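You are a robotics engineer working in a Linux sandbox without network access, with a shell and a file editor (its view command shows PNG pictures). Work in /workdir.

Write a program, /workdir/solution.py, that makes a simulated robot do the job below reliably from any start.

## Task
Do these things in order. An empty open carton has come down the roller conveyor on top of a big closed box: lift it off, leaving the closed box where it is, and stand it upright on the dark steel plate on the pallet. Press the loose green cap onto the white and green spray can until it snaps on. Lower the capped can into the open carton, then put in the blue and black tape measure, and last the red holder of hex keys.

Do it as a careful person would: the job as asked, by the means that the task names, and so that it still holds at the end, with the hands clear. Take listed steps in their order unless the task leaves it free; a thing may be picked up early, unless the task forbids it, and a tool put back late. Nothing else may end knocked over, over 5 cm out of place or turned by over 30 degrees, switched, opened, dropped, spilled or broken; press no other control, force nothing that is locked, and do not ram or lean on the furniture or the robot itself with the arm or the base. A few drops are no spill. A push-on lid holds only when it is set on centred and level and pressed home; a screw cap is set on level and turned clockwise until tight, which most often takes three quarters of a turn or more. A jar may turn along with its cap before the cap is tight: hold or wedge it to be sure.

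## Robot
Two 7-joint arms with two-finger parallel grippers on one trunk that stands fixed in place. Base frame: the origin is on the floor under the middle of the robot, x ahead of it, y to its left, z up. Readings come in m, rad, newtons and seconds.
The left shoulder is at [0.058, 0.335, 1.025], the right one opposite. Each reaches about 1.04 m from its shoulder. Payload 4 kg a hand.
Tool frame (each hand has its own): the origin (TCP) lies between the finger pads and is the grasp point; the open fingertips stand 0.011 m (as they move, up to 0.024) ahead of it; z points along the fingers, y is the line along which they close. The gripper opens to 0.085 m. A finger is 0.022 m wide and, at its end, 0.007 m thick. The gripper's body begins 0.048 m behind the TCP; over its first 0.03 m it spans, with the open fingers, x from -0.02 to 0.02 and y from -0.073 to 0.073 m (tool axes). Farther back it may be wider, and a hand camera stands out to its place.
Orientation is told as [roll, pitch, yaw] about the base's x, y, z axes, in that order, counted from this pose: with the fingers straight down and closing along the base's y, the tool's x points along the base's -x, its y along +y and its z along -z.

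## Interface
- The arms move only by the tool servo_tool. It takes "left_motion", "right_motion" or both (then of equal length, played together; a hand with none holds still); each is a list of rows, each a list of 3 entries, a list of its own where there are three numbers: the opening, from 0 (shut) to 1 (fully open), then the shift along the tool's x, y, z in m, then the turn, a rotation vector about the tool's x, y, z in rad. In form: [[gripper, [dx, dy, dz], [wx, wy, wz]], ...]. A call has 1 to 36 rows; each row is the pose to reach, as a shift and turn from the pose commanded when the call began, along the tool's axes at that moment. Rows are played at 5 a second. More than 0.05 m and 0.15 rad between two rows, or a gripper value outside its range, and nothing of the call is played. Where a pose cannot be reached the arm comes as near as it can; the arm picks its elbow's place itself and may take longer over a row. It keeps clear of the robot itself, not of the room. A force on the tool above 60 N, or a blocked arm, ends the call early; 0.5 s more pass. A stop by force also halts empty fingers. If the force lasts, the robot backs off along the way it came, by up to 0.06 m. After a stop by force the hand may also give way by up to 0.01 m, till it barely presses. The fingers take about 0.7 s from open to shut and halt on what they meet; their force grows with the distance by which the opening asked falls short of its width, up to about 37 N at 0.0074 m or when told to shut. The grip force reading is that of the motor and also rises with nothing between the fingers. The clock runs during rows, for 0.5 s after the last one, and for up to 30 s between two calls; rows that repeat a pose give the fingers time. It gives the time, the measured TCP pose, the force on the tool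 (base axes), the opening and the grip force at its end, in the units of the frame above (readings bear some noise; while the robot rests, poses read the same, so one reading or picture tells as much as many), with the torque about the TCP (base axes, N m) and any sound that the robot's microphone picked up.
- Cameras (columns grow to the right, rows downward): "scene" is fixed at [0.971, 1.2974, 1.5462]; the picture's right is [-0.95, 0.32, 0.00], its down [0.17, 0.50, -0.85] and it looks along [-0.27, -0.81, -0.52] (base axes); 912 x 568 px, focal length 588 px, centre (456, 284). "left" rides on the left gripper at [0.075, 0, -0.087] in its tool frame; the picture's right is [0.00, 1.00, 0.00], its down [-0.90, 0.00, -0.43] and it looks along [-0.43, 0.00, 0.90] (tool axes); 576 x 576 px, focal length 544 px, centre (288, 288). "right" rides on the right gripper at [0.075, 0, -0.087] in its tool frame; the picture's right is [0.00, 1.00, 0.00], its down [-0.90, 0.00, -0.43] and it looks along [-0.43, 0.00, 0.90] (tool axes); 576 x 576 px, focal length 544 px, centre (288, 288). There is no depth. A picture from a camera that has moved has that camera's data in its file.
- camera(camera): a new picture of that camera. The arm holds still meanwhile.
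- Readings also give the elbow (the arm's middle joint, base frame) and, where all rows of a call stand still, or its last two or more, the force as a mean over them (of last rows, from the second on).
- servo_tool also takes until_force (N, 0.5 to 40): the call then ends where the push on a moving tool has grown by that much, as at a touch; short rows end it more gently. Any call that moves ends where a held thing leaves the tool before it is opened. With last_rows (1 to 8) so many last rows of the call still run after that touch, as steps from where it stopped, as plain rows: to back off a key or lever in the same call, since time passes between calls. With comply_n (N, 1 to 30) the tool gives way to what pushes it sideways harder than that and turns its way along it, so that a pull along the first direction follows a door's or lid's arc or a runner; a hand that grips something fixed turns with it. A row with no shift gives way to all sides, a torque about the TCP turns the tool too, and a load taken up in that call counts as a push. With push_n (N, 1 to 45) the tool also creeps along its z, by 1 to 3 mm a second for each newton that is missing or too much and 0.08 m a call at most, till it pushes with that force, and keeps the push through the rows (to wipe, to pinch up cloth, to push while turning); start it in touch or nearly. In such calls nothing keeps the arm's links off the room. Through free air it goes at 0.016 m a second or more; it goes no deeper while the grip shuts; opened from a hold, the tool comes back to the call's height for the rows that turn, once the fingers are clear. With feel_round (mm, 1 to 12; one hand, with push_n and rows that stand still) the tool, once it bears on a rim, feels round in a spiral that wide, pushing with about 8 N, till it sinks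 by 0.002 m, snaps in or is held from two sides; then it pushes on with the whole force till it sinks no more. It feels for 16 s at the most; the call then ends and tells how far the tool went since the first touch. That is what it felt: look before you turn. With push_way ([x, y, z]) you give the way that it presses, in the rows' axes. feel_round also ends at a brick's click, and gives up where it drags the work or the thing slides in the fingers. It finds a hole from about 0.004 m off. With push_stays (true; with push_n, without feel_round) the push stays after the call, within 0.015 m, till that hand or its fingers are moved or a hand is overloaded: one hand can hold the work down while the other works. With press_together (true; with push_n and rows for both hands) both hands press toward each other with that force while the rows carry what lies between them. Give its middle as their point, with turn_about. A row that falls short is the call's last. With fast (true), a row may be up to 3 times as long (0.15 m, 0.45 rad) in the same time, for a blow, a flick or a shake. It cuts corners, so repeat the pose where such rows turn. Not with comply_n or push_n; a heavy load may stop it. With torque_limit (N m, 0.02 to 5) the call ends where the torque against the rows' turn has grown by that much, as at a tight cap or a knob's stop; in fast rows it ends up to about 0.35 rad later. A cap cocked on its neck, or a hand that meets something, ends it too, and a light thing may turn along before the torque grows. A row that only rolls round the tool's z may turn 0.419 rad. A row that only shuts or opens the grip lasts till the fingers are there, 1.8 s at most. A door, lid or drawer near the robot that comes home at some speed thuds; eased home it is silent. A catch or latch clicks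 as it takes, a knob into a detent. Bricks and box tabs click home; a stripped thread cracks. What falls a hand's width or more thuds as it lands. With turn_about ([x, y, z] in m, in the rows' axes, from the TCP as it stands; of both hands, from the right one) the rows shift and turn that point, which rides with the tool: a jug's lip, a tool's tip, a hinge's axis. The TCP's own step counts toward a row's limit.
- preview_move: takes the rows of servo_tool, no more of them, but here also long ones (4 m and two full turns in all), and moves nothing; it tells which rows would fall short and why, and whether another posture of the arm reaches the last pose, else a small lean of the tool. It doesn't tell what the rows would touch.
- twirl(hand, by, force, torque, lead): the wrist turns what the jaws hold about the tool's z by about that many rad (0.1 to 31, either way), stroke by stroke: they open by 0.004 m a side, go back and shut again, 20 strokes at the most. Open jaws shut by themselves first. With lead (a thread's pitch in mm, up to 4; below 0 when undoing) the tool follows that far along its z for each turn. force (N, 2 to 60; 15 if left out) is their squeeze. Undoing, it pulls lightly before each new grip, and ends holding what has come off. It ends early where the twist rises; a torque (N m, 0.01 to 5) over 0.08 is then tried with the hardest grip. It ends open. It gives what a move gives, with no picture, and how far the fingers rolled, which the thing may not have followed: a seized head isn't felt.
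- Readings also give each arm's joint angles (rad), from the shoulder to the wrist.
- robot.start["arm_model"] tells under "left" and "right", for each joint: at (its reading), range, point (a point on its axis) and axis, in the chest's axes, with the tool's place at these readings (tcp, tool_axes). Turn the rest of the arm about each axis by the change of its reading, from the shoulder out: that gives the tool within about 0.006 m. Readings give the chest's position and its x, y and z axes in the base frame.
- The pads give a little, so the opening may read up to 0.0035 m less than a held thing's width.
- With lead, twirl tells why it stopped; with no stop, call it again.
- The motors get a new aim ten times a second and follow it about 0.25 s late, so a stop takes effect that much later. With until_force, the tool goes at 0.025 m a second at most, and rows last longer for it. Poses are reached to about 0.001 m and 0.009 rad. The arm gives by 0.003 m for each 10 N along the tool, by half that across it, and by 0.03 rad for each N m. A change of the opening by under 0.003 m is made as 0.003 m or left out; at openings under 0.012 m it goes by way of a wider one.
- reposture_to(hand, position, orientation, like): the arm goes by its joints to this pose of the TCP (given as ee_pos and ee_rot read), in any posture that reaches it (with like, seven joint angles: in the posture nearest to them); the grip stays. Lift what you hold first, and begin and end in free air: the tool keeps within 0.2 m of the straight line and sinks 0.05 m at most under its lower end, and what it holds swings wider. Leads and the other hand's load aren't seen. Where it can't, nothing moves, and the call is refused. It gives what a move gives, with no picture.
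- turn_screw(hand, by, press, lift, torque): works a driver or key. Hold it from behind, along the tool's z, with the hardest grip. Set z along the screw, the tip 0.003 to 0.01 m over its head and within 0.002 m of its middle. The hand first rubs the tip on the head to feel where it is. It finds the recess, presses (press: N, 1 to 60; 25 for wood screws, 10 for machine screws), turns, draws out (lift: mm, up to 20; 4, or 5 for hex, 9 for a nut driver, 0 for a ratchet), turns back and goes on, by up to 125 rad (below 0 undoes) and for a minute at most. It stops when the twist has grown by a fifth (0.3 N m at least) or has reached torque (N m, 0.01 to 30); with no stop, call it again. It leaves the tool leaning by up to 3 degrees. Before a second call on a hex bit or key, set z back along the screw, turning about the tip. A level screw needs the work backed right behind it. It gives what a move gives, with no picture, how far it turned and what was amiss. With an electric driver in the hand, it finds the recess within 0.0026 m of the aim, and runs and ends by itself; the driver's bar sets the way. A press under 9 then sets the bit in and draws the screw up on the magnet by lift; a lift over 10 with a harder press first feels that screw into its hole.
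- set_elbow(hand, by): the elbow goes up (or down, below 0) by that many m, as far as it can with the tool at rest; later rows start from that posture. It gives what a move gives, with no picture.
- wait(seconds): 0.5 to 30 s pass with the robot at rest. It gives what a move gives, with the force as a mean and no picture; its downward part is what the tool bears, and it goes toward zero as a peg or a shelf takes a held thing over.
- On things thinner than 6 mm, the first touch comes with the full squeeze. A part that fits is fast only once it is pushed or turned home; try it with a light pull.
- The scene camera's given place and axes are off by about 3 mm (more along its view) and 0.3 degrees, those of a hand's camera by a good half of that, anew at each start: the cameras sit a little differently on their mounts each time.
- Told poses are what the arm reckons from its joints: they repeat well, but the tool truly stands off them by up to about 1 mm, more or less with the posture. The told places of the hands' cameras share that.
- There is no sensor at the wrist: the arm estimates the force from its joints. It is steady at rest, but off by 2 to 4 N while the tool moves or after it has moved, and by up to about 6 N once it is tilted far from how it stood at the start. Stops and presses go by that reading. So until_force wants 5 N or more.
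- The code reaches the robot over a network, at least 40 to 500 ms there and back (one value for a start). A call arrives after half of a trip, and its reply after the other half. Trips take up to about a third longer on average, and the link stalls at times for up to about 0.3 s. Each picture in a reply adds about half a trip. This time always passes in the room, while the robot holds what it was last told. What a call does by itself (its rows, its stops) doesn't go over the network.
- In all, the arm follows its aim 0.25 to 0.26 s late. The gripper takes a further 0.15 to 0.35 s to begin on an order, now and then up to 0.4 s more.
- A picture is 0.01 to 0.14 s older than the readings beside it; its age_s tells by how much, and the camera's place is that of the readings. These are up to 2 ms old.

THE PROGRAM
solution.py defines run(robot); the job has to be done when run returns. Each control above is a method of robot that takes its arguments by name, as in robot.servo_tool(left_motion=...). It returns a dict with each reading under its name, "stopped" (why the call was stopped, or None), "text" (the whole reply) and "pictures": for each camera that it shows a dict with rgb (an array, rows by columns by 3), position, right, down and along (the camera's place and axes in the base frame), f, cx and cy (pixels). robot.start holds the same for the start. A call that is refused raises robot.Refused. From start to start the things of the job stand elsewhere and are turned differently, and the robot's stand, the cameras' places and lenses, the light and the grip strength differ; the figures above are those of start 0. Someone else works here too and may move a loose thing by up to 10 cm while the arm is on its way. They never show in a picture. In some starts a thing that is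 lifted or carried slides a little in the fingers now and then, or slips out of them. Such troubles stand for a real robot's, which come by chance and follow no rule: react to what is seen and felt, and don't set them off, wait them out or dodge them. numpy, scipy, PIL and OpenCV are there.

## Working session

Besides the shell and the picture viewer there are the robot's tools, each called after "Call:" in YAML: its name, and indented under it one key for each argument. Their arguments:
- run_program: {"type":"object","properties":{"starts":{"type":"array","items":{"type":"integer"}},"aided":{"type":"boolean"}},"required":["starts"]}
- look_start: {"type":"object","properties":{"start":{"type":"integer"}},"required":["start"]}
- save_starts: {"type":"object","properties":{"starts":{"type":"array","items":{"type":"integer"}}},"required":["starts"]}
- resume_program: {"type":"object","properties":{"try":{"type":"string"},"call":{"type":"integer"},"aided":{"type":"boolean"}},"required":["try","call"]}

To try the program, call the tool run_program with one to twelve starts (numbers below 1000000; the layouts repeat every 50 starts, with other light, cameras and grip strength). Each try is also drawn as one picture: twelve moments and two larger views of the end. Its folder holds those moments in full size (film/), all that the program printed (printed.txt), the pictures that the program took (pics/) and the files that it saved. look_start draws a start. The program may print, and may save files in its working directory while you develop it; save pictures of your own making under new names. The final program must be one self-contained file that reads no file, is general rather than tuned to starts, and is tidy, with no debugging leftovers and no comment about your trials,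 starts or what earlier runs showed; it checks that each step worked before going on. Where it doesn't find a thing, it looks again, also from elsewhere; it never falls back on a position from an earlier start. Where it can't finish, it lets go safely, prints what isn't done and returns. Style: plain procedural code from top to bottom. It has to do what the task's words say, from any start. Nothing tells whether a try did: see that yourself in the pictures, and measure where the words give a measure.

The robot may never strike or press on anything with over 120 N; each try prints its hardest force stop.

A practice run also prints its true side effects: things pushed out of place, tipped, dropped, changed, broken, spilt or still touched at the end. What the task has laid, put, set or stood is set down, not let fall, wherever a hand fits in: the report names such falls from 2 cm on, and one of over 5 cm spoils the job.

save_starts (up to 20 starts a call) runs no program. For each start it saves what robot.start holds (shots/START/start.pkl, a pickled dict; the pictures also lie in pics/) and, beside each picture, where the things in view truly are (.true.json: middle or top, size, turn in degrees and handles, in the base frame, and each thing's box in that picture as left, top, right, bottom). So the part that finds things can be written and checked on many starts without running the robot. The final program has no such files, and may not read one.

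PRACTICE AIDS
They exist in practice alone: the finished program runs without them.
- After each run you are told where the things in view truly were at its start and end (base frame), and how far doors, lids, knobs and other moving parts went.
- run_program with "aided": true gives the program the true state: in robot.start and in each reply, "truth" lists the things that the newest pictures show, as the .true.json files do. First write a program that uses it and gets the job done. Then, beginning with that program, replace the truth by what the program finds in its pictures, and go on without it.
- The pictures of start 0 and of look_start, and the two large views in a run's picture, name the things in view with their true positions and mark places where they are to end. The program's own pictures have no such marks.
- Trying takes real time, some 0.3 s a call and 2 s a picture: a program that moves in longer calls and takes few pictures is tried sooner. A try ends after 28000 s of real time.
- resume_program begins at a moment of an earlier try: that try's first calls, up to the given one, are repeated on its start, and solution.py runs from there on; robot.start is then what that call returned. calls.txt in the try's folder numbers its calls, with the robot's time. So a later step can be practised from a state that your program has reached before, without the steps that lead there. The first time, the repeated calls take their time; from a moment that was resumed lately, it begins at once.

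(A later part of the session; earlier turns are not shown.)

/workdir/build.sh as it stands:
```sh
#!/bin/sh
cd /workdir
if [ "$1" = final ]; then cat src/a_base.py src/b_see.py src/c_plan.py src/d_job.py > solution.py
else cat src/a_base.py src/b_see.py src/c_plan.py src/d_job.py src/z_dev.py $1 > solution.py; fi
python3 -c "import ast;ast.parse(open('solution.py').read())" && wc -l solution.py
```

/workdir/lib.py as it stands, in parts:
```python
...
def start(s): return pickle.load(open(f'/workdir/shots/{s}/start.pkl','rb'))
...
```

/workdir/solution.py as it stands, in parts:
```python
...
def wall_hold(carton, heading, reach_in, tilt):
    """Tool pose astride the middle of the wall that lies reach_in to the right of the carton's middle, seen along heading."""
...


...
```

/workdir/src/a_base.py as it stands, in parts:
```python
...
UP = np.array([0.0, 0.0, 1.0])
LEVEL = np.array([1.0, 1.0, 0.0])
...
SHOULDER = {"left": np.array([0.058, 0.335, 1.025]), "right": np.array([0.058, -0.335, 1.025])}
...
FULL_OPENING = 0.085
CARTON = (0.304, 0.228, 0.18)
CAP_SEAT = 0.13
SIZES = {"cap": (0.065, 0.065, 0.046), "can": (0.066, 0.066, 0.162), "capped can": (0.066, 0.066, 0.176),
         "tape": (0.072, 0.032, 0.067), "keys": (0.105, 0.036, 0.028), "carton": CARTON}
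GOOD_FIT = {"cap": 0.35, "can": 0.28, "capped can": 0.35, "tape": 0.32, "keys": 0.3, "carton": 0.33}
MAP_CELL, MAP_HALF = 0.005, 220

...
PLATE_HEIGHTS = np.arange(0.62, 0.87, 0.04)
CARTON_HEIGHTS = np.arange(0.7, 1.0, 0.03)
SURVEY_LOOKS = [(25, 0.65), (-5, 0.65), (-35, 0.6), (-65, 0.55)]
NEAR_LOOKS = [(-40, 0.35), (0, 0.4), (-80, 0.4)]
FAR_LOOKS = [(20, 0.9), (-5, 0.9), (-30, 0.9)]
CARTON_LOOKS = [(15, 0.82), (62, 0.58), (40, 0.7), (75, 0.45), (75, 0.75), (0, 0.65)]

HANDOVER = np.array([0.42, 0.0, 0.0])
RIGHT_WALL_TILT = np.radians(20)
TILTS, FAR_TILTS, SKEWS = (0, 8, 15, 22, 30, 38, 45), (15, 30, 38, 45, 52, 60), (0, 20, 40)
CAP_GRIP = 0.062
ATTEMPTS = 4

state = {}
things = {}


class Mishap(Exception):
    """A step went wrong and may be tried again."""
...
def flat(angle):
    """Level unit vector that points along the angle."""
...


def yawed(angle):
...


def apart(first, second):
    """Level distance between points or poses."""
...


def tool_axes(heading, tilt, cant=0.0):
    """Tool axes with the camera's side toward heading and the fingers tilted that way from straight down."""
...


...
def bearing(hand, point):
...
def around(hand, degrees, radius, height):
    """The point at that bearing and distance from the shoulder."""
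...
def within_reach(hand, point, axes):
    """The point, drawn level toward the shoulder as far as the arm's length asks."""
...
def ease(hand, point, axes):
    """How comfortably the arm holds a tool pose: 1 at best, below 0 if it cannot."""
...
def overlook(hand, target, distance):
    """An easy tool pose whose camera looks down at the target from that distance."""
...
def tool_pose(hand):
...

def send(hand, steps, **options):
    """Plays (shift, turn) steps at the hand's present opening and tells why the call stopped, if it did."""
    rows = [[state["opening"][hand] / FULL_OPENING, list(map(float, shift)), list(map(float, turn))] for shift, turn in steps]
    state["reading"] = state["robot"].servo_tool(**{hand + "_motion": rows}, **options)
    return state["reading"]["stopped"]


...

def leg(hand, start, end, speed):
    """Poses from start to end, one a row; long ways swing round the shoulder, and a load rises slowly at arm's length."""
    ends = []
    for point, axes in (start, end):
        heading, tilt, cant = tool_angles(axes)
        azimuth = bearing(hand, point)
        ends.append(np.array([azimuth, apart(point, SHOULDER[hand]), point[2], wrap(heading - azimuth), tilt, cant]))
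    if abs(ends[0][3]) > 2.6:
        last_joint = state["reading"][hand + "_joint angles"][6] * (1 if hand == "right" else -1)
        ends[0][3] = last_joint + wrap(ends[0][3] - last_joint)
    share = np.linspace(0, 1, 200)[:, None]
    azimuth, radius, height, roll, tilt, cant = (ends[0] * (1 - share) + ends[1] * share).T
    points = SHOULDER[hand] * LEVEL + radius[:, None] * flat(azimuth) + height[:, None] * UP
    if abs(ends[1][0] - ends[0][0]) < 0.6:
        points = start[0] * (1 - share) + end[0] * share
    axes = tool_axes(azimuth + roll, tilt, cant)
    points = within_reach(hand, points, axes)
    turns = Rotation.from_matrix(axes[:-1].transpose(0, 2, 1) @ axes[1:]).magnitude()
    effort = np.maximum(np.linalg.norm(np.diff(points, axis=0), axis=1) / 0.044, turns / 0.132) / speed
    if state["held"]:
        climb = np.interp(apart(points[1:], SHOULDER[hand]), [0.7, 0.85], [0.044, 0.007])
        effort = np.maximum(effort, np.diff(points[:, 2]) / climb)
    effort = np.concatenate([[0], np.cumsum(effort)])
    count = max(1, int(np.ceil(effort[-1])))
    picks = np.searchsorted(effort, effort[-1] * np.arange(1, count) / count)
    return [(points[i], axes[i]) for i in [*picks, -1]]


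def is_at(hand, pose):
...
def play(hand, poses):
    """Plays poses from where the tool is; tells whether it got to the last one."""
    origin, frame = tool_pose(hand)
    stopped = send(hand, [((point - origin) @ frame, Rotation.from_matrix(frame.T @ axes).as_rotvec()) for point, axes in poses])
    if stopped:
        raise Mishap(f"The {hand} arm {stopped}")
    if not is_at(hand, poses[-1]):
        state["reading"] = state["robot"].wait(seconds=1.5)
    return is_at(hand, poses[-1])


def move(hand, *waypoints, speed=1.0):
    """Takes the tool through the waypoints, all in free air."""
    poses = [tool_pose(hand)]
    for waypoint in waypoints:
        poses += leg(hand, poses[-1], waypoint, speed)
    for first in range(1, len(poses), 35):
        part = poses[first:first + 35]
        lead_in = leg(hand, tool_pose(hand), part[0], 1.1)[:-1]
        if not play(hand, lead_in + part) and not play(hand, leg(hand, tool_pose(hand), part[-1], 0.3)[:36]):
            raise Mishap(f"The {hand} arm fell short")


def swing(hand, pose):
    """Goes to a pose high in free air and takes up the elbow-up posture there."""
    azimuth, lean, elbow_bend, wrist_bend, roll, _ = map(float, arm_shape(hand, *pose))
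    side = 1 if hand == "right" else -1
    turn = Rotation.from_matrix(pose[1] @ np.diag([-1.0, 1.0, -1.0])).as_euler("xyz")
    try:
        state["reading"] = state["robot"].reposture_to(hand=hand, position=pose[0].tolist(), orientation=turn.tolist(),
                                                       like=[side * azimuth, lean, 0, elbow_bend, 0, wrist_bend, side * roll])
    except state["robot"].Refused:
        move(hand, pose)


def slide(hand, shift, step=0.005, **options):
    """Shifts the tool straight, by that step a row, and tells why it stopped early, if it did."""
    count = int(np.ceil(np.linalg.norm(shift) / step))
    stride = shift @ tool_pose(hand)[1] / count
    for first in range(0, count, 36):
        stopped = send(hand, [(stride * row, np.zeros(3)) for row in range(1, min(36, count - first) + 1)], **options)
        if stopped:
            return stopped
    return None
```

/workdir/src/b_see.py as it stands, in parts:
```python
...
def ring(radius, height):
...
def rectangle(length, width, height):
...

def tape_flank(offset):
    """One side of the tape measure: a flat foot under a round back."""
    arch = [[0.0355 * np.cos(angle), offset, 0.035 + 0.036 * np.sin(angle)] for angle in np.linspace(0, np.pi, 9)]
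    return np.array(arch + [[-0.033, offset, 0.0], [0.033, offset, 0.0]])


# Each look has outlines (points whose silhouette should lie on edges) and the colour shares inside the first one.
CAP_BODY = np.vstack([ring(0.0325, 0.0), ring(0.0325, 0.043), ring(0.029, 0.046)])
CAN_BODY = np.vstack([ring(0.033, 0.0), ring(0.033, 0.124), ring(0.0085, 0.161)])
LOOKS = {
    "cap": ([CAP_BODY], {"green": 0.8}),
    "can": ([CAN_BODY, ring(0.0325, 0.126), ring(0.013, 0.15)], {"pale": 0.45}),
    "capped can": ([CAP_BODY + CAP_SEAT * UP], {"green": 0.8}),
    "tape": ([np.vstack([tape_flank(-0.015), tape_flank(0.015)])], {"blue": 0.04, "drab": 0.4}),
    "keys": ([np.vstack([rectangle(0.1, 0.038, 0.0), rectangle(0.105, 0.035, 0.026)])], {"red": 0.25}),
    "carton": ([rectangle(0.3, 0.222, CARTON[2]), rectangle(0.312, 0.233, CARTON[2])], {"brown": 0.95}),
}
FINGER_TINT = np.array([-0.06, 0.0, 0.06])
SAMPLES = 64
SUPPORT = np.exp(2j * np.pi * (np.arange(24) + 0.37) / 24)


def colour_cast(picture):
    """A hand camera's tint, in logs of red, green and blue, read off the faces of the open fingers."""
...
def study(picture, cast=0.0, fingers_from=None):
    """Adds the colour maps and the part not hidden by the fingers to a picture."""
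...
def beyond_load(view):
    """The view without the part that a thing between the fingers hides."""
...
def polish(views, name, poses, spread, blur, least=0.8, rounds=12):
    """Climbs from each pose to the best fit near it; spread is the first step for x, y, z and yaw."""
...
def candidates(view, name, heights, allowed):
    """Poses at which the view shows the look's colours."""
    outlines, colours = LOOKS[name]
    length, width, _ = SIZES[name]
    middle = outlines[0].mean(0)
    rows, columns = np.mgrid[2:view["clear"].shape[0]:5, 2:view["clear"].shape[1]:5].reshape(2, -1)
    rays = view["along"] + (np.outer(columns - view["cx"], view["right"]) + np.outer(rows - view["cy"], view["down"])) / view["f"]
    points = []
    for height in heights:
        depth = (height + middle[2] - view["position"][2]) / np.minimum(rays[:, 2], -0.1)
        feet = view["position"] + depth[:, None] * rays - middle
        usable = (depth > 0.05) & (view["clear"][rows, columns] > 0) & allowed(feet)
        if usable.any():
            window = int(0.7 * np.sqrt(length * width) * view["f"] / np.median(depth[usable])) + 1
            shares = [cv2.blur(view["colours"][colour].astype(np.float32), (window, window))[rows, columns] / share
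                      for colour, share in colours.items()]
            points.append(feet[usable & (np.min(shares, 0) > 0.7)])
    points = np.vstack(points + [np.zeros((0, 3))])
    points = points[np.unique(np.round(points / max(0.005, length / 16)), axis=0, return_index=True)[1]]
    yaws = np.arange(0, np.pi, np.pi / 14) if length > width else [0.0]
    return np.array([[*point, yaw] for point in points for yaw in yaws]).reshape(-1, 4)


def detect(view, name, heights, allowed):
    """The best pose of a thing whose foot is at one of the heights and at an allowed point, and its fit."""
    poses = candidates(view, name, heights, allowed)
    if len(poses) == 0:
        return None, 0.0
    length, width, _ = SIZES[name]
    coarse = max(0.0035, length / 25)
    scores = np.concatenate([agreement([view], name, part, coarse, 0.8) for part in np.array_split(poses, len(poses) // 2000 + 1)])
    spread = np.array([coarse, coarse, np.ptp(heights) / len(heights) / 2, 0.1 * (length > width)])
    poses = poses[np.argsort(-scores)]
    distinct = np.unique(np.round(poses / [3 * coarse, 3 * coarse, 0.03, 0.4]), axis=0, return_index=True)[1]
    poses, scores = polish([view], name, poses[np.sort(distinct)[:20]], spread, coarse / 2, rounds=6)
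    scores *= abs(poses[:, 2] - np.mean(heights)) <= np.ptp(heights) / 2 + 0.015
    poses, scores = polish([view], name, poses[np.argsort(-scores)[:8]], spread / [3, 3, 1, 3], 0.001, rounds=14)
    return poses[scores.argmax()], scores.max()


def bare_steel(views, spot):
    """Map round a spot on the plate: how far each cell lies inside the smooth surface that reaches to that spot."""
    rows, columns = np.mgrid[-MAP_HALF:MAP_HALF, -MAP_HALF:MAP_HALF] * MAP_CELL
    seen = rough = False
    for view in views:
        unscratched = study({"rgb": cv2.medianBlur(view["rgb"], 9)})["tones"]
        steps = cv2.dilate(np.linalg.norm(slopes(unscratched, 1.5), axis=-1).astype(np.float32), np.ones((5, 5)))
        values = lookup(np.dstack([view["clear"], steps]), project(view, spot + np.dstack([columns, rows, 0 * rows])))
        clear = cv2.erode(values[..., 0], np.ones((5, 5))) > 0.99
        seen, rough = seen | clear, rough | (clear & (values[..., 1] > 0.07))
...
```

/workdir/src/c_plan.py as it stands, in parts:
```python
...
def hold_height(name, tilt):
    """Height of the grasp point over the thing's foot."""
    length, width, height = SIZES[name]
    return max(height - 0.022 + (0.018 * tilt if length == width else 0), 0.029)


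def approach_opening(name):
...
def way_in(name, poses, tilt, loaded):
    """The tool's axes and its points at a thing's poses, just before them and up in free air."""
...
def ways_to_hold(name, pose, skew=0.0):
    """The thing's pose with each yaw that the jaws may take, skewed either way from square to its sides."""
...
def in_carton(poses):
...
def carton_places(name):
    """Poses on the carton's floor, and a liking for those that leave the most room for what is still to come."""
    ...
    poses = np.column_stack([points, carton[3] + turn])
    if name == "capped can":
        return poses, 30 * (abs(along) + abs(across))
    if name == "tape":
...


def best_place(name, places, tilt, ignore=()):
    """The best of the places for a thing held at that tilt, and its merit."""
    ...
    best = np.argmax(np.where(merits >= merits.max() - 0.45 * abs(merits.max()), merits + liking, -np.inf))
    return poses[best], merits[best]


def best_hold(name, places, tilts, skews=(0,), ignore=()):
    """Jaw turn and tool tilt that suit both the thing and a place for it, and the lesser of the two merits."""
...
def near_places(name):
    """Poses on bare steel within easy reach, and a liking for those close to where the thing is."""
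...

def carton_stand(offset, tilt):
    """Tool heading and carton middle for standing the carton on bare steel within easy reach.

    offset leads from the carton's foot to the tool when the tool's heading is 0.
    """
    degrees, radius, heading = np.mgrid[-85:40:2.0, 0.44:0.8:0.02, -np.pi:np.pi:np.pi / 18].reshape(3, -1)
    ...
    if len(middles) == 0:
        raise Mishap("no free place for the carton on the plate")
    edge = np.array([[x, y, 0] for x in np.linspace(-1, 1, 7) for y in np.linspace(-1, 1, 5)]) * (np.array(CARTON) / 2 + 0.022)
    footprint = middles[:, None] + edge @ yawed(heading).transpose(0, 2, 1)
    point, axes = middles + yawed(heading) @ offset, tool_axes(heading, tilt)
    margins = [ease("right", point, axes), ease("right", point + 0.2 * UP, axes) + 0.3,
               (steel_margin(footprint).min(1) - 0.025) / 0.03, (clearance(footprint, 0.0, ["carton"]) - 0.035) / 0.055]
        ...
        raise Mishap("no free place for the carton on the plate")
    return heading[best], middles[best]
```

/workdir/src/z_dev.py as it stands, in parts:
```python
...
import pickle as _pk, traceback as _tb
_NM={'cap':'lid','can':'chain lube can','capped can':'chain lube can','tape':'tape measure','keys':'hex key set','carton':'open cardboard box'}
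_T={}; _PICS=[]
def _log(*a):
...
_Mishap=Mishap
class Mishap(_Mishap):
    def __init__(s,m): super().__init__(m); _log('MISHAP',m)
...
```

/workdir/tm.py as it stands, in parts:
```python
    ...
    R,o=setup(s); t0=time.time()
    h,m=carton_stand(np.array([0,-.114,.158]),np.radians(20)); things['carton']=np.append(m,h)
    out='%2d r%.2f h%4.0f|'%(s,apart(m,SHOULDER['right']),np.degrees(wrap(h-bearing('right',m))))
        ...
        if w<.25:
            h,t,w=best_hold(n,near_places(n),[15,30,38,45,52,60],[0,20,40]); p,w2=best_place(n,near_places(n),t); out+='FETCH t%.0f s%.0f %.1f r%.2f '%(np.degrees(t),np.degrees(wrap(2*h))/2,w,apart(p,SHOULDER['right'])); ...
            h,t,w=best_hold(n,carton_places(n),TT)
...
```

```bash
cd /workdir && cp -r src src_v1 && python3 - <<'E'
p='/workdir/src/a_base.py'; s=open(p).read()
old=s[s.index('SIZES = {'):s.index('MAP_CELL, MAP_HALF')]
s=s.replace(old,'''SIZES = {"carton": CARTON, "cap": (0.065, 0.065, 0.046), "can": (0.066, 0.066, 0.162),
         "capped can": (0.066, 0.066, 0.176), "lying can": (0.176, 0.066, 0.066),
         "tape": (0.072, 0.032, 0.067), "lying tape": (0.072, 0.067, 0.032), "key holder": (0.105, 0.036, 0.028)}
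GOOD_FIT = {"carton": 0.33, "cap": 0.35, "can": 0.28, "capped can": 0.35, "lying can": 0.3,
            "tape": 0.32, "lying tape": 0.32, "key holder": 0.3}
''')
s=s.replace('''TILTS, FAR_TILTS, SKEWS = (0, 8, 15, 22, 30, 38, 45), (15, 30, 38, 45, 52, 60), (0, 20, 40)
CAP_GRIP = 0.062
ATTEMPTS = 4

state = {}
things = {}
''','''TILTS, FAR_TILTS, SKEWS = (0, 8, 15, 22, 30, 38, 45), (15, 30, 38, 45, 52, 60, 68), (0, 20, 32, 44)
CAP_GRIP = 0.062
ATTEMPTS = 6

state = {}
things = {}
held = {}
''')
old=s[s.index('def send('):s.index('def leg(')]
s=s.replace(old,'''def command(hand, control, **arguments):
    """Calls a control of the robot, heeds the cap's sounds and a slip, and tells why the call stopped, if it did."""
    reading = state["reading"] = getattr(state["robot"], control)(**arguments)
    sound = str(reading.get("heard"))
    state["cap on"] = ("snap" in sound or state["cap on"]) and "pop" not in sound
    for side, name in held.items():
        if name and (reading[side + "_grip_width"] < 0.004 or side == hand and "left the tool" in str(reading["stopped"])):
            held[side] = None
            things[name][:2] = tool_pose(side)[0][:2]
            raise Mishap(f"The {name} slipped out of the {side} hand.")
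    return reading["stopped"]


def send(hand, steps, **options):
    """Plays (shift, turn) steps at the hand's present opening."""
    rows = [[state["opening"][hand] / FULL_OPENING, list(map(float, shift)), list(map(float, turn))] for shift, turn in steps]
    return command(hand, "servo_tool", **{hand + "_motion": rows}, **options)


def grip(hand, opening):
    """Drives the fingers toward the opening and gives the width that they reach."""
    held[hand] = None
    if state["opening"][hand] != min(opening, FULL_OPENING):
        state["opening"][hand] = min(opening, FULL_OPENING)
        send(hand, [(np.zeros(3), np.zeros(3))])
    return state["reading"][hand + "_grip_width"]


''')
s=s.replace('    if state["held"]:\n        climb','    if held[hand]:\n        climb')
s=s.replace('''        raise Mishap(f"The {hand} arm {stopped}")
    if not is_at(hand, poses[-1]):
        state["reading"] = state["robot"].wait(seconds=1.5)
''','''        raise Mishap(f"The {hand} arm {stopped}.")
    if not is_at(hand, poses[-1]):
        command(hand, "wait", seconds=1.5)
''')
s=s.replace('arm fell short")','arm fell short.")')
s=s.replace('''        state["reading"] = state["robot"].reposture_to(hand=hand, position=pose[0].tolist(), orientation=turn.tolist(),
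                                                       like=[side * azimuth, lean, 0, elbow_bend, 0, wrist_bend, side * roll])
''','''        command(hand, "reposture_to", hand=hand, position=pose[0].tolist(), orientation=turn.tolist(),
                like=[side * azimuth, lean, 0, elbow_bend, 0, wrist_bend, side * roll])
''')
s=s.replace('def command(hand, control, **arguments):','def command(mover, control, **arguments):').replace('side == hand and "left the tool"','side == mover and "left the tool"')
s=s.replace('count = int(np.ceil(np.linalg.norm(shift) / step))','count = max(1, int(np.ceil(np.linalg.norm(shift) / step)))')
s=s.rstrip('\n')+'''


def lower(hand, height, slack=0.03):
    """Lowers a load until it rests, and tells whether it does so with the tool near that height."""
    slide(hand, min(height + 0.012 - tool_pose(hand)[0][2], 0) * UP, until_force=7)
    rests = slide(hand, -0.036 * UP, step=0.002, until_force=5) if tool_pose(hand)[0][2] < height + slack else None
    return rests is not None
'''
open(p,'w').write(s)

p='/workdir/src/b_see.py'; s=open(p).read()
old=s[s.index('def tape_flank'):s.index('FINGER_TINT =')]
s=s.replace(old,'''def tape_flank(offset):
    """One side of the tape measure: a flat foot under a round back."""
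    arch = [[0.0355 * np.cos(angle), offset, 0.035 + 0.036 * np.sin(angle)] for angle in np.linspace(0, np.pi, 9)]
    return np.array(arch + [[-0.033, offset, 0.0], [0.033, offset, 0.0]])


# Each look has outlines (points whose silhouette should lie on edges) and the colour shares inside the first one.
CAP_BODY = np.vstack([ring(0.0325, 0.0), ring(0.0325, 0.043), ring(0.029, 0.046)])
CAN_BODY = np.vstack([ring(0.033, 0.0), ring(0.033, 0.124), ring(0.0085, 0.161)])
TAPE_BODY = np.vstack([tape_flank(-0.015), tape_flank(0.015)])
LOOKS = {
    "carton": ([rectangle(0.3, 0.222, CARTON[2]), rectangle(0.312, 0.233, CARTON[2])], {"brown": 0.95}),
    "cap": ([CAP_BODY], {"green": 0.8}),
    "can": ([CAN_BODY, ring(0.0325, 0.126), ring(0.013, 0.15)], {"pale": 0.45}),
    "capped can": ([CAP_BODY + CAP_SEAT * UP], {"green": 0.8}),
    "lying can": ([np.vstack([ring(0.033, -0.088), ring(0.033, 0.087)])[:, ::-1] + 0.033 * UP], {"green": 0.15, "pale": 0.2}),
    "tape": ([TAPE_BODY], {"blue": 0.04, "drab": 0.4}),
    "lying tape": ([TAPE_BODY[:, [0, 2, 1]] + [0, -0.0345, 0.016]], {"blue": 0.2, "drab": 0.15}),
    "key holder": ([np.vstack([rectangle(0.1, 0.038, 0.0), rectangle(0.105, 0.035, 0.026)])], {"red": 0.25}),
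}
''')
s=s.replace('''    yaws = np.arange(0, np.pi, np.pi / 14) if length > width else [0.0]
''','''    lopsided = abs(middle[:2]).max() > 0.001
    yaws = np.arange(0, np.pi * (1 + lopsided), np.pi / 14) if length > width else [0.0]
''')
old=s[s.index('    scores *= abs(poses[:, 2]'):s.index('def bare_steel')]
s=s.replace(old,'''    poses, scores = polish([view], name, poses[np.argsort(-scores)[:8]], spread / 3, 0.001)
    scores *= abs(poses[:, 2] - np.mean(heights)) <= np.ptp(heights) / 2 + 0.015
    return poses[scores.argmax()], scores.max()


''')
open(p,'w').write(s)

p='/workdir/src/c_plan.py'; s=open(p).read()
s=s.replace('max(height - 0.022 + (0.018','max(height - 0.02 + (0.016')
old=s[s.index('    if name == "capped can":\n        return poses, 30'):s.index('def best_place')]
s=s.replace(old,'''    packed = [pose for other, pose in things.items() if other not in (name, "carton") and in_carton(pose)]
    if len(packed) == 0:
        return poses, 30 * (abs(along) + abs(across))
    if len(packed) == 1:
        full_end = np.sign((packed[0][:3] - carton[:3]) @ flat(carton[3]))
        return poses, 30 * (full_end * along - 0.02 * abs(np.cos(turn)))
    return poses, 0 * along


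''')
old=s[s.index('def carton_stand'):]
new=old.replace('''def carton_stand(offset, tilt):
    """Tool heading and carton middle for standing the carton on bare steel within easy reach.

    offset leads from the carton's foot to the tool when the tool's heading is 0.
    """''','''def wall_hold(hand, carton, tilt):
    """Tool pose astride the middle of a wall: the short one behind the carton's yaw, or the long one to its right."""
    heading, reach_in = (carton[..., 3] - np.pi / 2, CARTON[0] / 2) if hand == "left" else (carton[..., 3], CARTON[1] / 2)
    depth = min(0.024, 0.048 * np.cos(tilt) - 0.02 * np.sin(tilt) - 0.01)
    return carton[..., :3] + (reach_in + 0.004) * flat(heading - np.pi / 2) + (CARTON[2] - depth) * UP, tool_axes(heading, tilt)


def carton_stand():
    """A pose for the carton on bare steel, clear of the other things and within easy reach."""''')
new=new.replace('''    point, axes = middles + yawed(heading) @ offset, tool_axes(heading, tilt)
''','''    poses = np.column_stack([middles, heading])
    point, axes = wall_hold("right", poses, RIGHT_WALL_TILT)
''').replace('return heading[best], middles[best]','return poses[best]').replace('"no free place for the carton on the plate"','"There is no free place for the carton on the plate."')
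s=s.replace(old,new)
open(p,'w').write(s)
E
cat > src/d_job.py <<'E'


# ---------------------------------------------------------------- keeping track of things

def look(hand):
    picture = state["robot"].camera(camera=hand)["pictures"][hand]
    return study(picture, state["cast"][hand], fingers_from=4 * state["reading"][hand + "_grip_width"] - 0.03)


def look_over(hand, target, distance):
    """Looks down at the target from that distance, past anything that the hand holds."""
    swing(hand, overlook(hand, target, distance))
    return beyond_load(look(hand)) if held[hand] else look(hand)


def in_range(points):
    return apart(points, np.zeros(2)) < 1.4


def on_plate(points):
    """Which points lie on the seen part of the plate or close to it."""
    centre, margins = state["steel"]
    cells = np.argwhere(margins > 0)[:, ::-1] - MAP_HALF
    corners = cv2.convexHull(np.vstack([cells, [0, 0]]).astype(np.int32))[:, 0] * MAP_CELL + centre[:2]
    ways = flat(np.linspace(0, 2 * np.pi, 36))[:, :2].T
    return (points[:, :2] @ ways < (corners @ ways).max(0) + 0.1).all(1)


def notice(views, *names):
    """Looks in the views for a thing on the plate, in any of the named states; stores and gives the one that fits."""
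    sightings = [(name, *detect(view, name, [state["plate"]], on_plate)) for name in names for view in views]
    name, pose, fit = max(sightings, key=lambda sighting: sighting[2] / GOOD_FIT[sighting[0]])
    if fit < GOOD_FIT[name]:
        return None
    for other in names:
        things.pop(other, None)
    things[name] = pose
    return name


def refit(views, name, pose, least, rise=0.0):
    """The thing's pose, refined close to the given one even where much of it is out of sight; None if it isn't there."""
    length, width, _ = SIZES[name]
    spread = np.array([0.004, 0.004, rise, 0.03 * (length > width)])
    poses, _ = polish(views, name, np.tile(pose, (3, 1)), spread, 0.002, least, 6)
    poses, fits = polish(views, name, poses, spread / 3, 0.001, least)
    return poses[fits.argmax()] if fits.max() >= 0.75 * GOOD_FIT[name] else None


def find(*names):
    """Looks for a thing on the plate, where it last was and then all round, and gives the state that it is in."""
    targets = [things[name][:3] for name in names if name in things]
    targets += [around("right", degrees, radius, state["plate"]) for degrees, radius in NEAR_LOOKS + SURVEY_LOOKS + FAR_LOOKS]
    for target in targets:
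        aside = 0.1 * flat(bearing("right", target)) if held["right"] else 0
        name = notice([look_over("right", target + 0.05 * UP - aside, 0.5)], *names)
        if name:
            return name
    raise Mishap(f"The {names[0]} is nowhere to be seen.")


def survey():
    """Finds the plate's height, its bare part, the things on it and a place for the carton."""
    views, pose, fit = [], None, 0.0
    for degrees, radius in SURVEY_LOOKS + NEAR_LOOKS + FAR_LOOKS:
        views.append(look_over("right", around("right", degrees, radius, PLATE_HEIGHTS.mean()), 0.63))
        pose, fit = max((pose, fit), detect(views[-1], "cap", PLATE_HEIGHTS, in_range), key=lambda sighting: sighting[1])
        if fit >= GOOD_FIT["cap"] and len(views) >= len(SURVEY_LOOKS):
            break
    else:
        raise Mishap("The cap is nowhere to be seen.")
    things["cap"], state["plate"] = pose, pose[2]
    state["steel"] = pose[:3].copy(), bare_steel(views, pose[:3])
    for name in ("key holder", "tape", "can"):
        if not notice(views, name):
            find(name)
    state["stand"] = carton_stand()


def set_plate_height(height):
    state["plate"] = height
    for pose in things.values():
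        pose[2] = height


# ---------------------------------------------------------------- the carton

def drawn_back(hand, pose, distance):
    point, axes = pose
    return within_reach(hand, point - distance * axes[:, 2], axes), axes


def rest_pose(hand, degrees):
    return around(hand, degrees, 0.46, 1.2), tool_axes(np.radians(degrees), 0.1)


def park(hand):
    """Opens the hand, draws it off a carton wall that it may be on and takes it to its own side."""
    rest = rest_pose(hand, 45 if hand == "left" else -45)
    grip(hand, 0.06)
    if tool_pose(hand)[0][2] < 1.15:
        move(hand, drawn_back(hand, tool_pose(hand), 0.1), speed=0.6)
    if not is_at(hand, rest):
        swing(hand, rest)


def find_carton():
    """Finds the carton in two views from different places."""
    top = CARTON_HEIGHTS.mean() + CARTON[2]
    looks = [(hand, around(hand, degrees, radius, top)) for hand, spots in (("left", CARTON_LOOKS), ("right", SURVEY_LOOKS))
             for degrees, radius in spots]
    if "carton" in things:
        looks.insert(0, ("left" if things["carton"][1] > 0.1 else "right", things["carton"][:3] * LEVEL + top * UP))
    for hand, target in looks:
        views, poses = [], []
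        for distance in (0.58, 0.48, 0.55):
            views.append(look_over(hand, target, distance))
            pose, fit = detect(views[-1], "carton", CARTON_HEIGHTS, in_range)
            if fit < GOOD_FIT["carton"]:
                break
            poses.append(pose)
            target = pose[:3] + CARTON[2] * UP
            if len(views) > 1:
                trials, _ = polish(views[-2:], "carton", np.repeat(poses, 6, 0), [0.006, 0.006, 0.025, 0.03], 0.003, rounds=8)
                trials, fits = polish(views[-2:], "carton", trials, [0.002, 0.002, 0.005, 0.01], 0.001)
                fits *= trials[:, 2] > CARTON_HEIGHTS[0] - 0.015
                if fits.max() >= GOOD_FIT["carton"]:
                    things["carton"] = trials[fits.argmax()]
                    return
    raise Mishap("The carton is not to be seen standing upright.")


def close_on_wall(hand, carton, tilt, rise):
    """Looks at the wall from close by, slides the open fingers down over it and shuts them."""
    move(hand, drawn_back(hand, wall_hold(hand, carton, tilt), 0.13))
    carton = refit([look(hand)], "carton", carton, 0.12, rise)
    if carton is None:
        raise Mishap("The carton is no longer where it was.")
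    point, axes = wall_hold(hand, carton, tilt)
    move(hand, drawn_back(hand, (point, axes), 0.065), speed=0.6)
    stopped = slide(hand, point - tool_pose(hand)[0], until_force=8)
    if (stopped and np.linalg.norm(point - tool_pose(hand)[0]) > 0.012) or not 0.004 < grip(hand, 0) < 0.03:
        park(hand)
        raise Mishap(f"The {hand} hand missed the carton's wall.")
    held[hand] = "carton"
    state["wall tilt"] = tilt


def lift_carton():
    """Lifts the carton: off the closed box with the left hand, or with the right hand where it has come down on the plate."""
    find_carton()
    hand, tilts = ("left", np.radians([30, 34, 38, 42])) if things["carton"][2] > state["plate"] + 0.04 else ("right", [RIGHT_WALL_TILT])
    park("left" if hand == "right" else "right")
    options = []
    for carton in (things["carton"], things["carton"] + [0, 0, 0, np.pi]):
        for tilt in tilts:
            point, axes = wall_hold(hand, carton, tilt)
            options.append((min(ease(hand, point, axes), 0.4) - 0.1 * tilt - 3 * apart(point, SHOULDER[hand]), carton, tilt))
    _, carton, tilt = max(options, key=lambda option: option[0])
    swing(hand, drawn_back(hand, wall_hold(hand, carton, tilt), 0.2))
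    close_on_wall(hand, carton, tilt, 0.0)
    point, axes = tool_pose(hand)
    clear = point + 0.03 * UP + 0.01 * flat(carton[3] - np.pi / 2)
    raised = clear + 0.18 * UP + 0.02 * flat(carton[3] - np.pi / 2) - np.outer(np.arange(0, 0.3, 0.02), flat(bearing(hand, point)))
    raised = raised[np.argmax(np.minimum(ease(hand, raised, np.tile(axes, (len(raised), 1, 1))), 0.2))]
    state["way back"][hand] = [(raised, axes), (clear, axes)]
    move(hand, (clear, axes), speed=0.3)
    move(hand, (raised, axes), speed=0.6)


def hand_over():
    """The left hand brings the carton before the chest, where the right hand takes it by a long wall."""
    tilt = state["wall tilt"]
    carton = np.append(HANDOVER + (state["plate"] + CARRY_HEIGHT) * UP, 0.0)
    meeting = wall_hold("left", carton, tilt)
    if not is_at("left", meeting):
        way = (around("left", -10, 0.4, tool_pose("left")[0][2]), tool_axes(np.radians(-70), tilt))
        state["way back"]["left"].insert(0, way)
        move("left", way, meeting, speed=0.7)
    grip("right", 0.07)
    close_on_wall("right", carton, RIGHT_WALL_TILT, 0.003)


def move_carton():
    """Takes the carton off the closed box and stands it on the plate."""
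    if not any(held.values()):
        park("left")
        park("right")
        lift_carton()
    if not held["right"]:
        hand_over()
    point, axes = wall_hold("right", state["stand"], RIGHT_WALL_TILT)
    state["way back"]["right"] = [(point + CARRY_HEIGHT * UP, axes), (point + 0.05 * UP, axes)]
    park("left")
    move("right", *state["way back"]["right"], speed=0.7)
    if not lower("right", point[2]):
        move("right", state["way back"]["right"][0], speed=0.6)
        raise Mishap("The carton did not come to rest on the plate.")
    things["carton"] = state["stand"].copy()
    grip("right", 0.06)
    move("right", drawn_back("right", tool_pose("right"), 0.1), speed=0.6)
    check_carton()


def check_carton():
    """Makes sure that the carton stands upright on the plate, and gives the view of it."""
    rise()
    for distance in (0.45, 0.55):
        view = look_over("right", things["carton"][:3] + CARTON[2] * UP, distance)
        if notice([view], "carton"):
            return view
    raise Mishap("The carton does not stand upright on the plate.")


# ---------------------------------------------------------------- the things on the plate

def rise():
    """Takes the right hand straight up until it and its load are over everything on the plate; an empty hand opens."""
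    point, axes = tool_pose("right")
    height = state["plate"] + CARTON[2] + 0.035 + (hold_height(held["right"], 0) if held["right"] else 0.035)
    if point[2] < height - 0.006:
        move("right", (within_reach("right", point * LEVEL + height * UP, axes), axes), speed=0.7)
    if not held["right"]:
        grip("right", FULL_OPENING)


def come_close(name, turn, tilt):
    """Brings the open hand before a thing, making sure from high up and from close by that it is still there."""
    planned = things[name].copy()
    for close in (False, True):
        axes, _, ready, above = way_in(name, things[name] + [0, 0, 0, turn], tilt, False)
        move("right", (ready if close else above, axes))
        pose = refit([look("right")], name, things[name], 0.6, rise=0.002 * (close and name == "cap"))
        if pose is None or apart(pose, planned) > 0.02:
            raise Mishap(f"The {name} is no longer where it was.")
        things[name] = pose


def take(name, turn, tilt):
    """Picks a thing up and lifts it over everything on the plate."""
    length, width, _ = SIZES[name]
    skew = abs(np.sin(turn)) * (length > width)
    grip("right", FULL_OPENING if skew > 0.1 else approach_opening(name))
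    come_close(name, turn, tilt)
    if name == "cap":
        set_plate_height(things[name][2])
    axes, goal, ready, _ = way_in(name, things[name] + [0, 0, 0, turn], tilt, False)
    move("right", (ready, axes))
    stopped = slide("right", goal - tool_pose("right")[0], until_force=8)
    if stopped and np.linalg.norm(goal - tool_pose("right")[0]) > 0.008:
        raise Mishap(f"The fingers met something on their way to the {name}.")
    closed_on = grip("right", CAP_GRIP if name == "cap" else 0)
    if not -0.011 < closed_on - width < 0.012 + 0.03 * skew or name == "capped can" and not state["cap on"]:
        grip("right", approach_opening(name))
        raise Mishap(f"The fingers did not close well on the {name}.")
    held["right"], state["tilt"] = name, tilt
    axes, goal, _, above = way_in(name, things[name] + [0, 0, 0, turn], tilt, True)
    state["way back"]["right"] = [(above, axes), (goal + 0.045 * UP, axes)]
    move("right", (goal + 0.045 * UP, axes), speed=0.4)
    move("right", (above, axes), speed=0.7)


def set_down(name, places):
    """Lowers the held thing onto the best of the places until it rests there, and lets go."""
    pose, worth = best_place(name, places, state["tilt"])
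    if worth <= 0:
        raise Mishap(f"There is no room for the {name}.")
    axes, goal, ready, above = way_in(name, pose, state["tilt"], True)
    move("right", (above, axes), (ready, axes), speed=0.7)
    if in_carton(pose):
        refit([beyond_load(look("right"))], "carton", things["carton"], 0.12)
    if not lower("right", goal[2]):
        raise Mishap(f"The {name} did not come to rest where it should.")
    grip("right", state["reading"]["right_grip_width"] + 0.014)
    things[name] = pose
    move("right", (ready, axes), (above, axes), speed=0.6)
    grip("right", FULL_OPENING)


def seat_cap():
    """Sets the cap on the can, aiming by a view that shows them both."""
    if not held["right"]:
        seats = ways_to_hold("cap", things["can"] + [0, 0, CAP_SEAT, 0]), 0.0
        turn, tilt, worth = best_hold("cap", seats, TILTS, ignore=["can"])
        if worth <= 0:
            raise Mishap("There is no way to bring the cap to the can.")
        take("cap", turn, tilt)
    tilt = state["tilt"]
    seats = ways_to_hold("cap", things["can"] + [0, 0, CAP_SEAT, 0]), 0.0
    axes = tool_axes(best_place("cap", seats, tilt, ["can"])[0][3], tilt)
    lookout = things["can"][:3] + SIZES["can"][2] * UP - axes @ [0.042 - 0.01 * tilt, 0, 0.11 + 0.06 * tilt]
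    move("right", (within_reach("right", lookout, axes), axes), speed=0.8)
    view = look("right")
    cap = refit([view], "cap", np.append(tool_pose("right")[0] - hold_height("cap", tilt) * UP, 0), 0.25, rise=0.002)
    if cap is None:
        put_back("right")
        raise Mishap("The cap does not sit right in the fingers.")
    can = refit([beyond_load(view)], "can", things["can"], 0.6)
    if can is None:
        raise Mishap("The can is no longer where it was.")
    home = tool_pose("right")[0] + can[:3] + CAP_SEAT * UP - cap[:3]
    move("right", (home + 0.05 * UP, axes), speed=0.6)
    if slide("right", home + 0.018 * UP - tool_pose("right")[0], until_force=7):
        raise Mishap("The cap met the can too early.")
    slide("right", home - 0.003 * UP - tool_pose("right")[0], step=0.002, until_force=6)
    grip("right", FULL_OPENING)
    del things["cap"], things["can"]
    things["capped can"] = can
    rise()


def press_cap():
    """Presses on the middle of the seated cap with the fingertips until it snaps."""
    turn, tilt, worth = best_hold("capped can", (ways_to_hold("capped can", things["capped can"]), 0.0), TILTS)
    if worth <= 0:
        raise Mishap("The cap on the can is out of reach.")
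    come_close("capped can", turn, tilt)
    grip("right", 0.03)
    axes = tool_pose("right")[1]
    fingertip = axes @ [-0.011 * (tilt > 0), 0, 0.024]
    top = things["capped can"][:3] + SIZES["capped can"][2] * UP
    move("right", (top - fingertip + 0.018 * UP, axes), speed=0.5)
    for force in (16, 24, 34):
        touched = slide("right", -0.054 * UP, step=0.0015, until_force=force)
        if not touched or state["cap on"]:
            break
    top_height = (tool_pose("right")[0] + fingertip)[2]
    if not touched or not state["cap on"] or abs(top_height - top[2]) > 0.012:
        raise Mishap("The cap did not snap on.")
    set_plate_height(top_height - SIZES["capped can"][2])


def cap_can():
    """Sets the cap on the can and presses it home, unless it is on already."""
    if state["cap on"]:
        return
    rise()
    if state["doubt"] and find("can", "capped can") == "can" and not held["right"]:
        find("cap")
    if "can" in things:
        seat_cap()
    press_cap()


def choose_hold(name):
    """Jaw turn and tool tilt for taking a thing, and whether it first has to be brought nearer."""
    turn, tilt, worth = best_hold(name, carton_places(name), TILTS)
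    fetch = worth <= 0 or worth < 0.25 and apart(things[name], SHOULDER["right"]) > 0.68
    if fetch:
        turn, tilt, worth = best_hold(name, near_places(name), FAR_TILTS, SKEWS)
    if worth <= 0:
        raise Mishap(f"The {name} is out of reach.")
    return turn, tilt, fetch


def pack(*names):
    """Puts a thing, in whichever of the named states it is, into the carton; a far one is first brought nearer."""
    cap_can()
    rise()
    name = held["right"] or (find(*names) if state["doubt"] else names[0])
    for _ in range(3):
        if not held["right"]:
            if in_carton(things[name]):
                return
            turn, tilt, state["fetching"] = choose_hold(name)
            take(name, turn, tilt)
        if state["fetching"]:
            set_down(name, near_places(name))
            name = find(*names)
        else:
            set_down(name, carton_places(name))
            name = notice([check_carton()], *names) or find(*names)
    if not in_carton(things[name]):
        raise Mishap(f"The {name} is not in the carton.")


# ---------------------------------------------------------------- the job

def put_back(hand):
    """Sets what the hand holds down where it came from, or else on what lies under it."""
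    try:
        move(hand, *state["way back"][hand], speed=0.6)
    except Mishap as mishap:
        print(mishap)
    if held[hand] and slide(hand, -0.3 * UP, step=0.003, until_force=6):
        grip(hand, min(state["reading"][hand + "_grip_width"] + 0.04, FULL_OPENING))


def clear_hands():
    """Lets go of everything safely and takes both hands out of the way."""
    for hand in SHOULDER:
        if held[hand]:
            if hand == "right":
                rise()
            put_back(hand)
        if not held[hand]:
            if hand == "right" and "plate" in state:
                rise()
            park(hand)


def free_arms():
    """Turns both wrists away from their stops, with the left hand out of the right one's way."""
    move("left", rest_pose("left", 25))
    move("right", rest_pose("right", 10))


def attempt(step, *arguments):
    """Does a step, taking it up again after each mishap; tells whether it was done."""
    for number in range(ATTEMPTS):
        state["doubt"] = number > 0
        try:
            step(*arguments)
            return True
        except (Mishap, state["robot"].Refused) as mishap:
            print(mishap)
    return False


def run(robot):
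    state.clear()
    things.clear()
    held.update(left=None, right=None)
    state.update({"robot": robot, "reading": robot.start, "cap on": False, "way back": {},
                  "opening": {hand: FULL_OPENING for hand in SHOULDER},
                  "cast": {hand: colour_cast(robot.start["pictures"][hand]) for hand in SHOULDER}})
    steps = [("freeing the arms", free_arms), ("looking over the plate", survey), ("moving the carton", move_carton),
             ("capping the can", cap_can), ("packing the can", pack, "capped can", "lying can"),
             ("packing the tape measure", pack, "tape", "lying tape"), ("packing the hex keys", pack, "key holder")]
    for number, (_, step, *arguments) in enumerate(steps):
        if not attempt(step, *arguments):
            attempt(clear_hands)
            print("Not done:", ", ".join(entry[0] for entry in steps[number:]))
            return
    print("All done.")
E
python3 - <<'E'
p='/workdir/src/a_base.py'; s=open(p).read()
s=s.replace('HANDOVER = np.array([0.42, 0.0, 0.0])\n','HANDOVER = np.array([0.576, 0.0, 0.0])\nCARRY_HEIGHT = 0.21\n')
open(p,'w').write(s)
import re
for p in ('/workdir/src/z_dev.py','/workdir/tr.py','/workdir/tm.py'):
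    s=open(p).read()
    s=s.replace("'keys':'hex key set'","'key holder':'hex key set','lying can':'chain lube can','lying tape':'tape measure'")
    if 'tm.py' in p:
        s=s.replace("'keys'","'key holder'").replace("h,m=carton_stand(np.array([0,-.114,.158]),np.radians(20)); things['carton']=np.append(m,h)","things['carton']=carton_stand(); m=things['carton'][:3]; h=things['carton'][3]").replace("[15,30,38,45,52,60],[0,20,40]","FAR_TILTS,SKEWS")
    open(p,'w').write(s)
p='/workdir/src/z_dev.py'; s=open(p).read()
s=s.replace("class Mishap(_Mishap):","_sph=set_plate_height\ndef set_plate_height(h): _log('   plate err %.1f'%((h-.728)*1000)); _sph(h)\nclass Mishap(_Mishap):")
open(p,'w').write(s)
E
./build.sh; python3 tm.py 2 4 15 16 28 32 34 40 42 46 49
```

```text
1109 solution.py
 2 r0.56 h -71|cap t 0 1.0|cap t 0 0.8 (  8 -4)|FETCH t38 s-32 0.9 r0.60 tap t 0 0.6 (  2  3)|key t 8 1.0 ( -6 -1)|
 4 r0.70 h -77|cap t 8 1.0|cap t15 0.9 ( -7 -6)|tap t22 1.0 (  2  2)|FETCH t30 s0 1.0 r0.62 key t 8 0.2 (  7 -4)|
15 r0.66 h -73|cap t 8 1.0|cap t 0 0.8 ( -7 -6)|tap t30 1.0 ( -1  5)|FETCH t45 s-44 1.0 r0.60 key t 8 1.0 (  6 -2)|
16 r0.60 h -79|cap t 8 1.0|cap t 0 0.8 (  8 -5)|FETCH t45 s20 0.9 r0.60 tap t 0 0.6 (  2  3)|FETCH t52 s-20 1.0 r0.60 key t 0 1.0 ( -6 -2)|
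28 r0.60 h -79|cap t 8 0.9|cap t 0 0.8 (  8 -5)|tap t30 0.6 (  5  3)|FETCH t45 s0 1.0 r0.60 key t 0 1.0 ( -6 -2)|
32 r0.66 h -73|cap t 8 1.0|cap t 0 0.8 ( -7 -6)|FETCH t60 s0 0.6 r0.60 tap t 0 0.9 (  2 -3)|FETCH t45 s-20 1.0 r0.60 key t30 0.5 (  9  5)|
34 r0.72 h -71|cap t30 0.9|cap t30 1.0 ( -7 -6)|tap t22 1.0 (  2  2)|FETCH t68 s-44 0.5 r0.60 key t 8 0.2 (  7 -4)|
40 r0.70 h -81|cap t45 0.9|cap t45 0.9 (  8  5)|FETCH t68 s0 0.7 r0.62 tap t 8 1.0 ( -0 -2)|key t30 0.9 ( -8  4)|
42 r0.60 h -79|cap t 8 0.9|cap t 0 0.8 (  8 -5)|FETCH t52 s-20 1.0 r0.60 tap t 0 0.6 (  2  3)|key t22 0.6 ( -7 -1)|
46 r0.60 h -79|cap t 8 1.0|cap t 0 0.8 (  8 -5)|tap t38 0.6 (  5  3)|FETCH t60 s32 0.8 r0.60 key t 0 1.0 ( -6 -2)|
49 r0.56 h  -1|cap t 0 1.0|cap t 0 0.8 ( -8  4)|FETCH t30 s20 1.0 r0.60 tap t 0 1.0 ( -0 -2)|key t30 0.9 (  8  4)|
6.591372489929199
```

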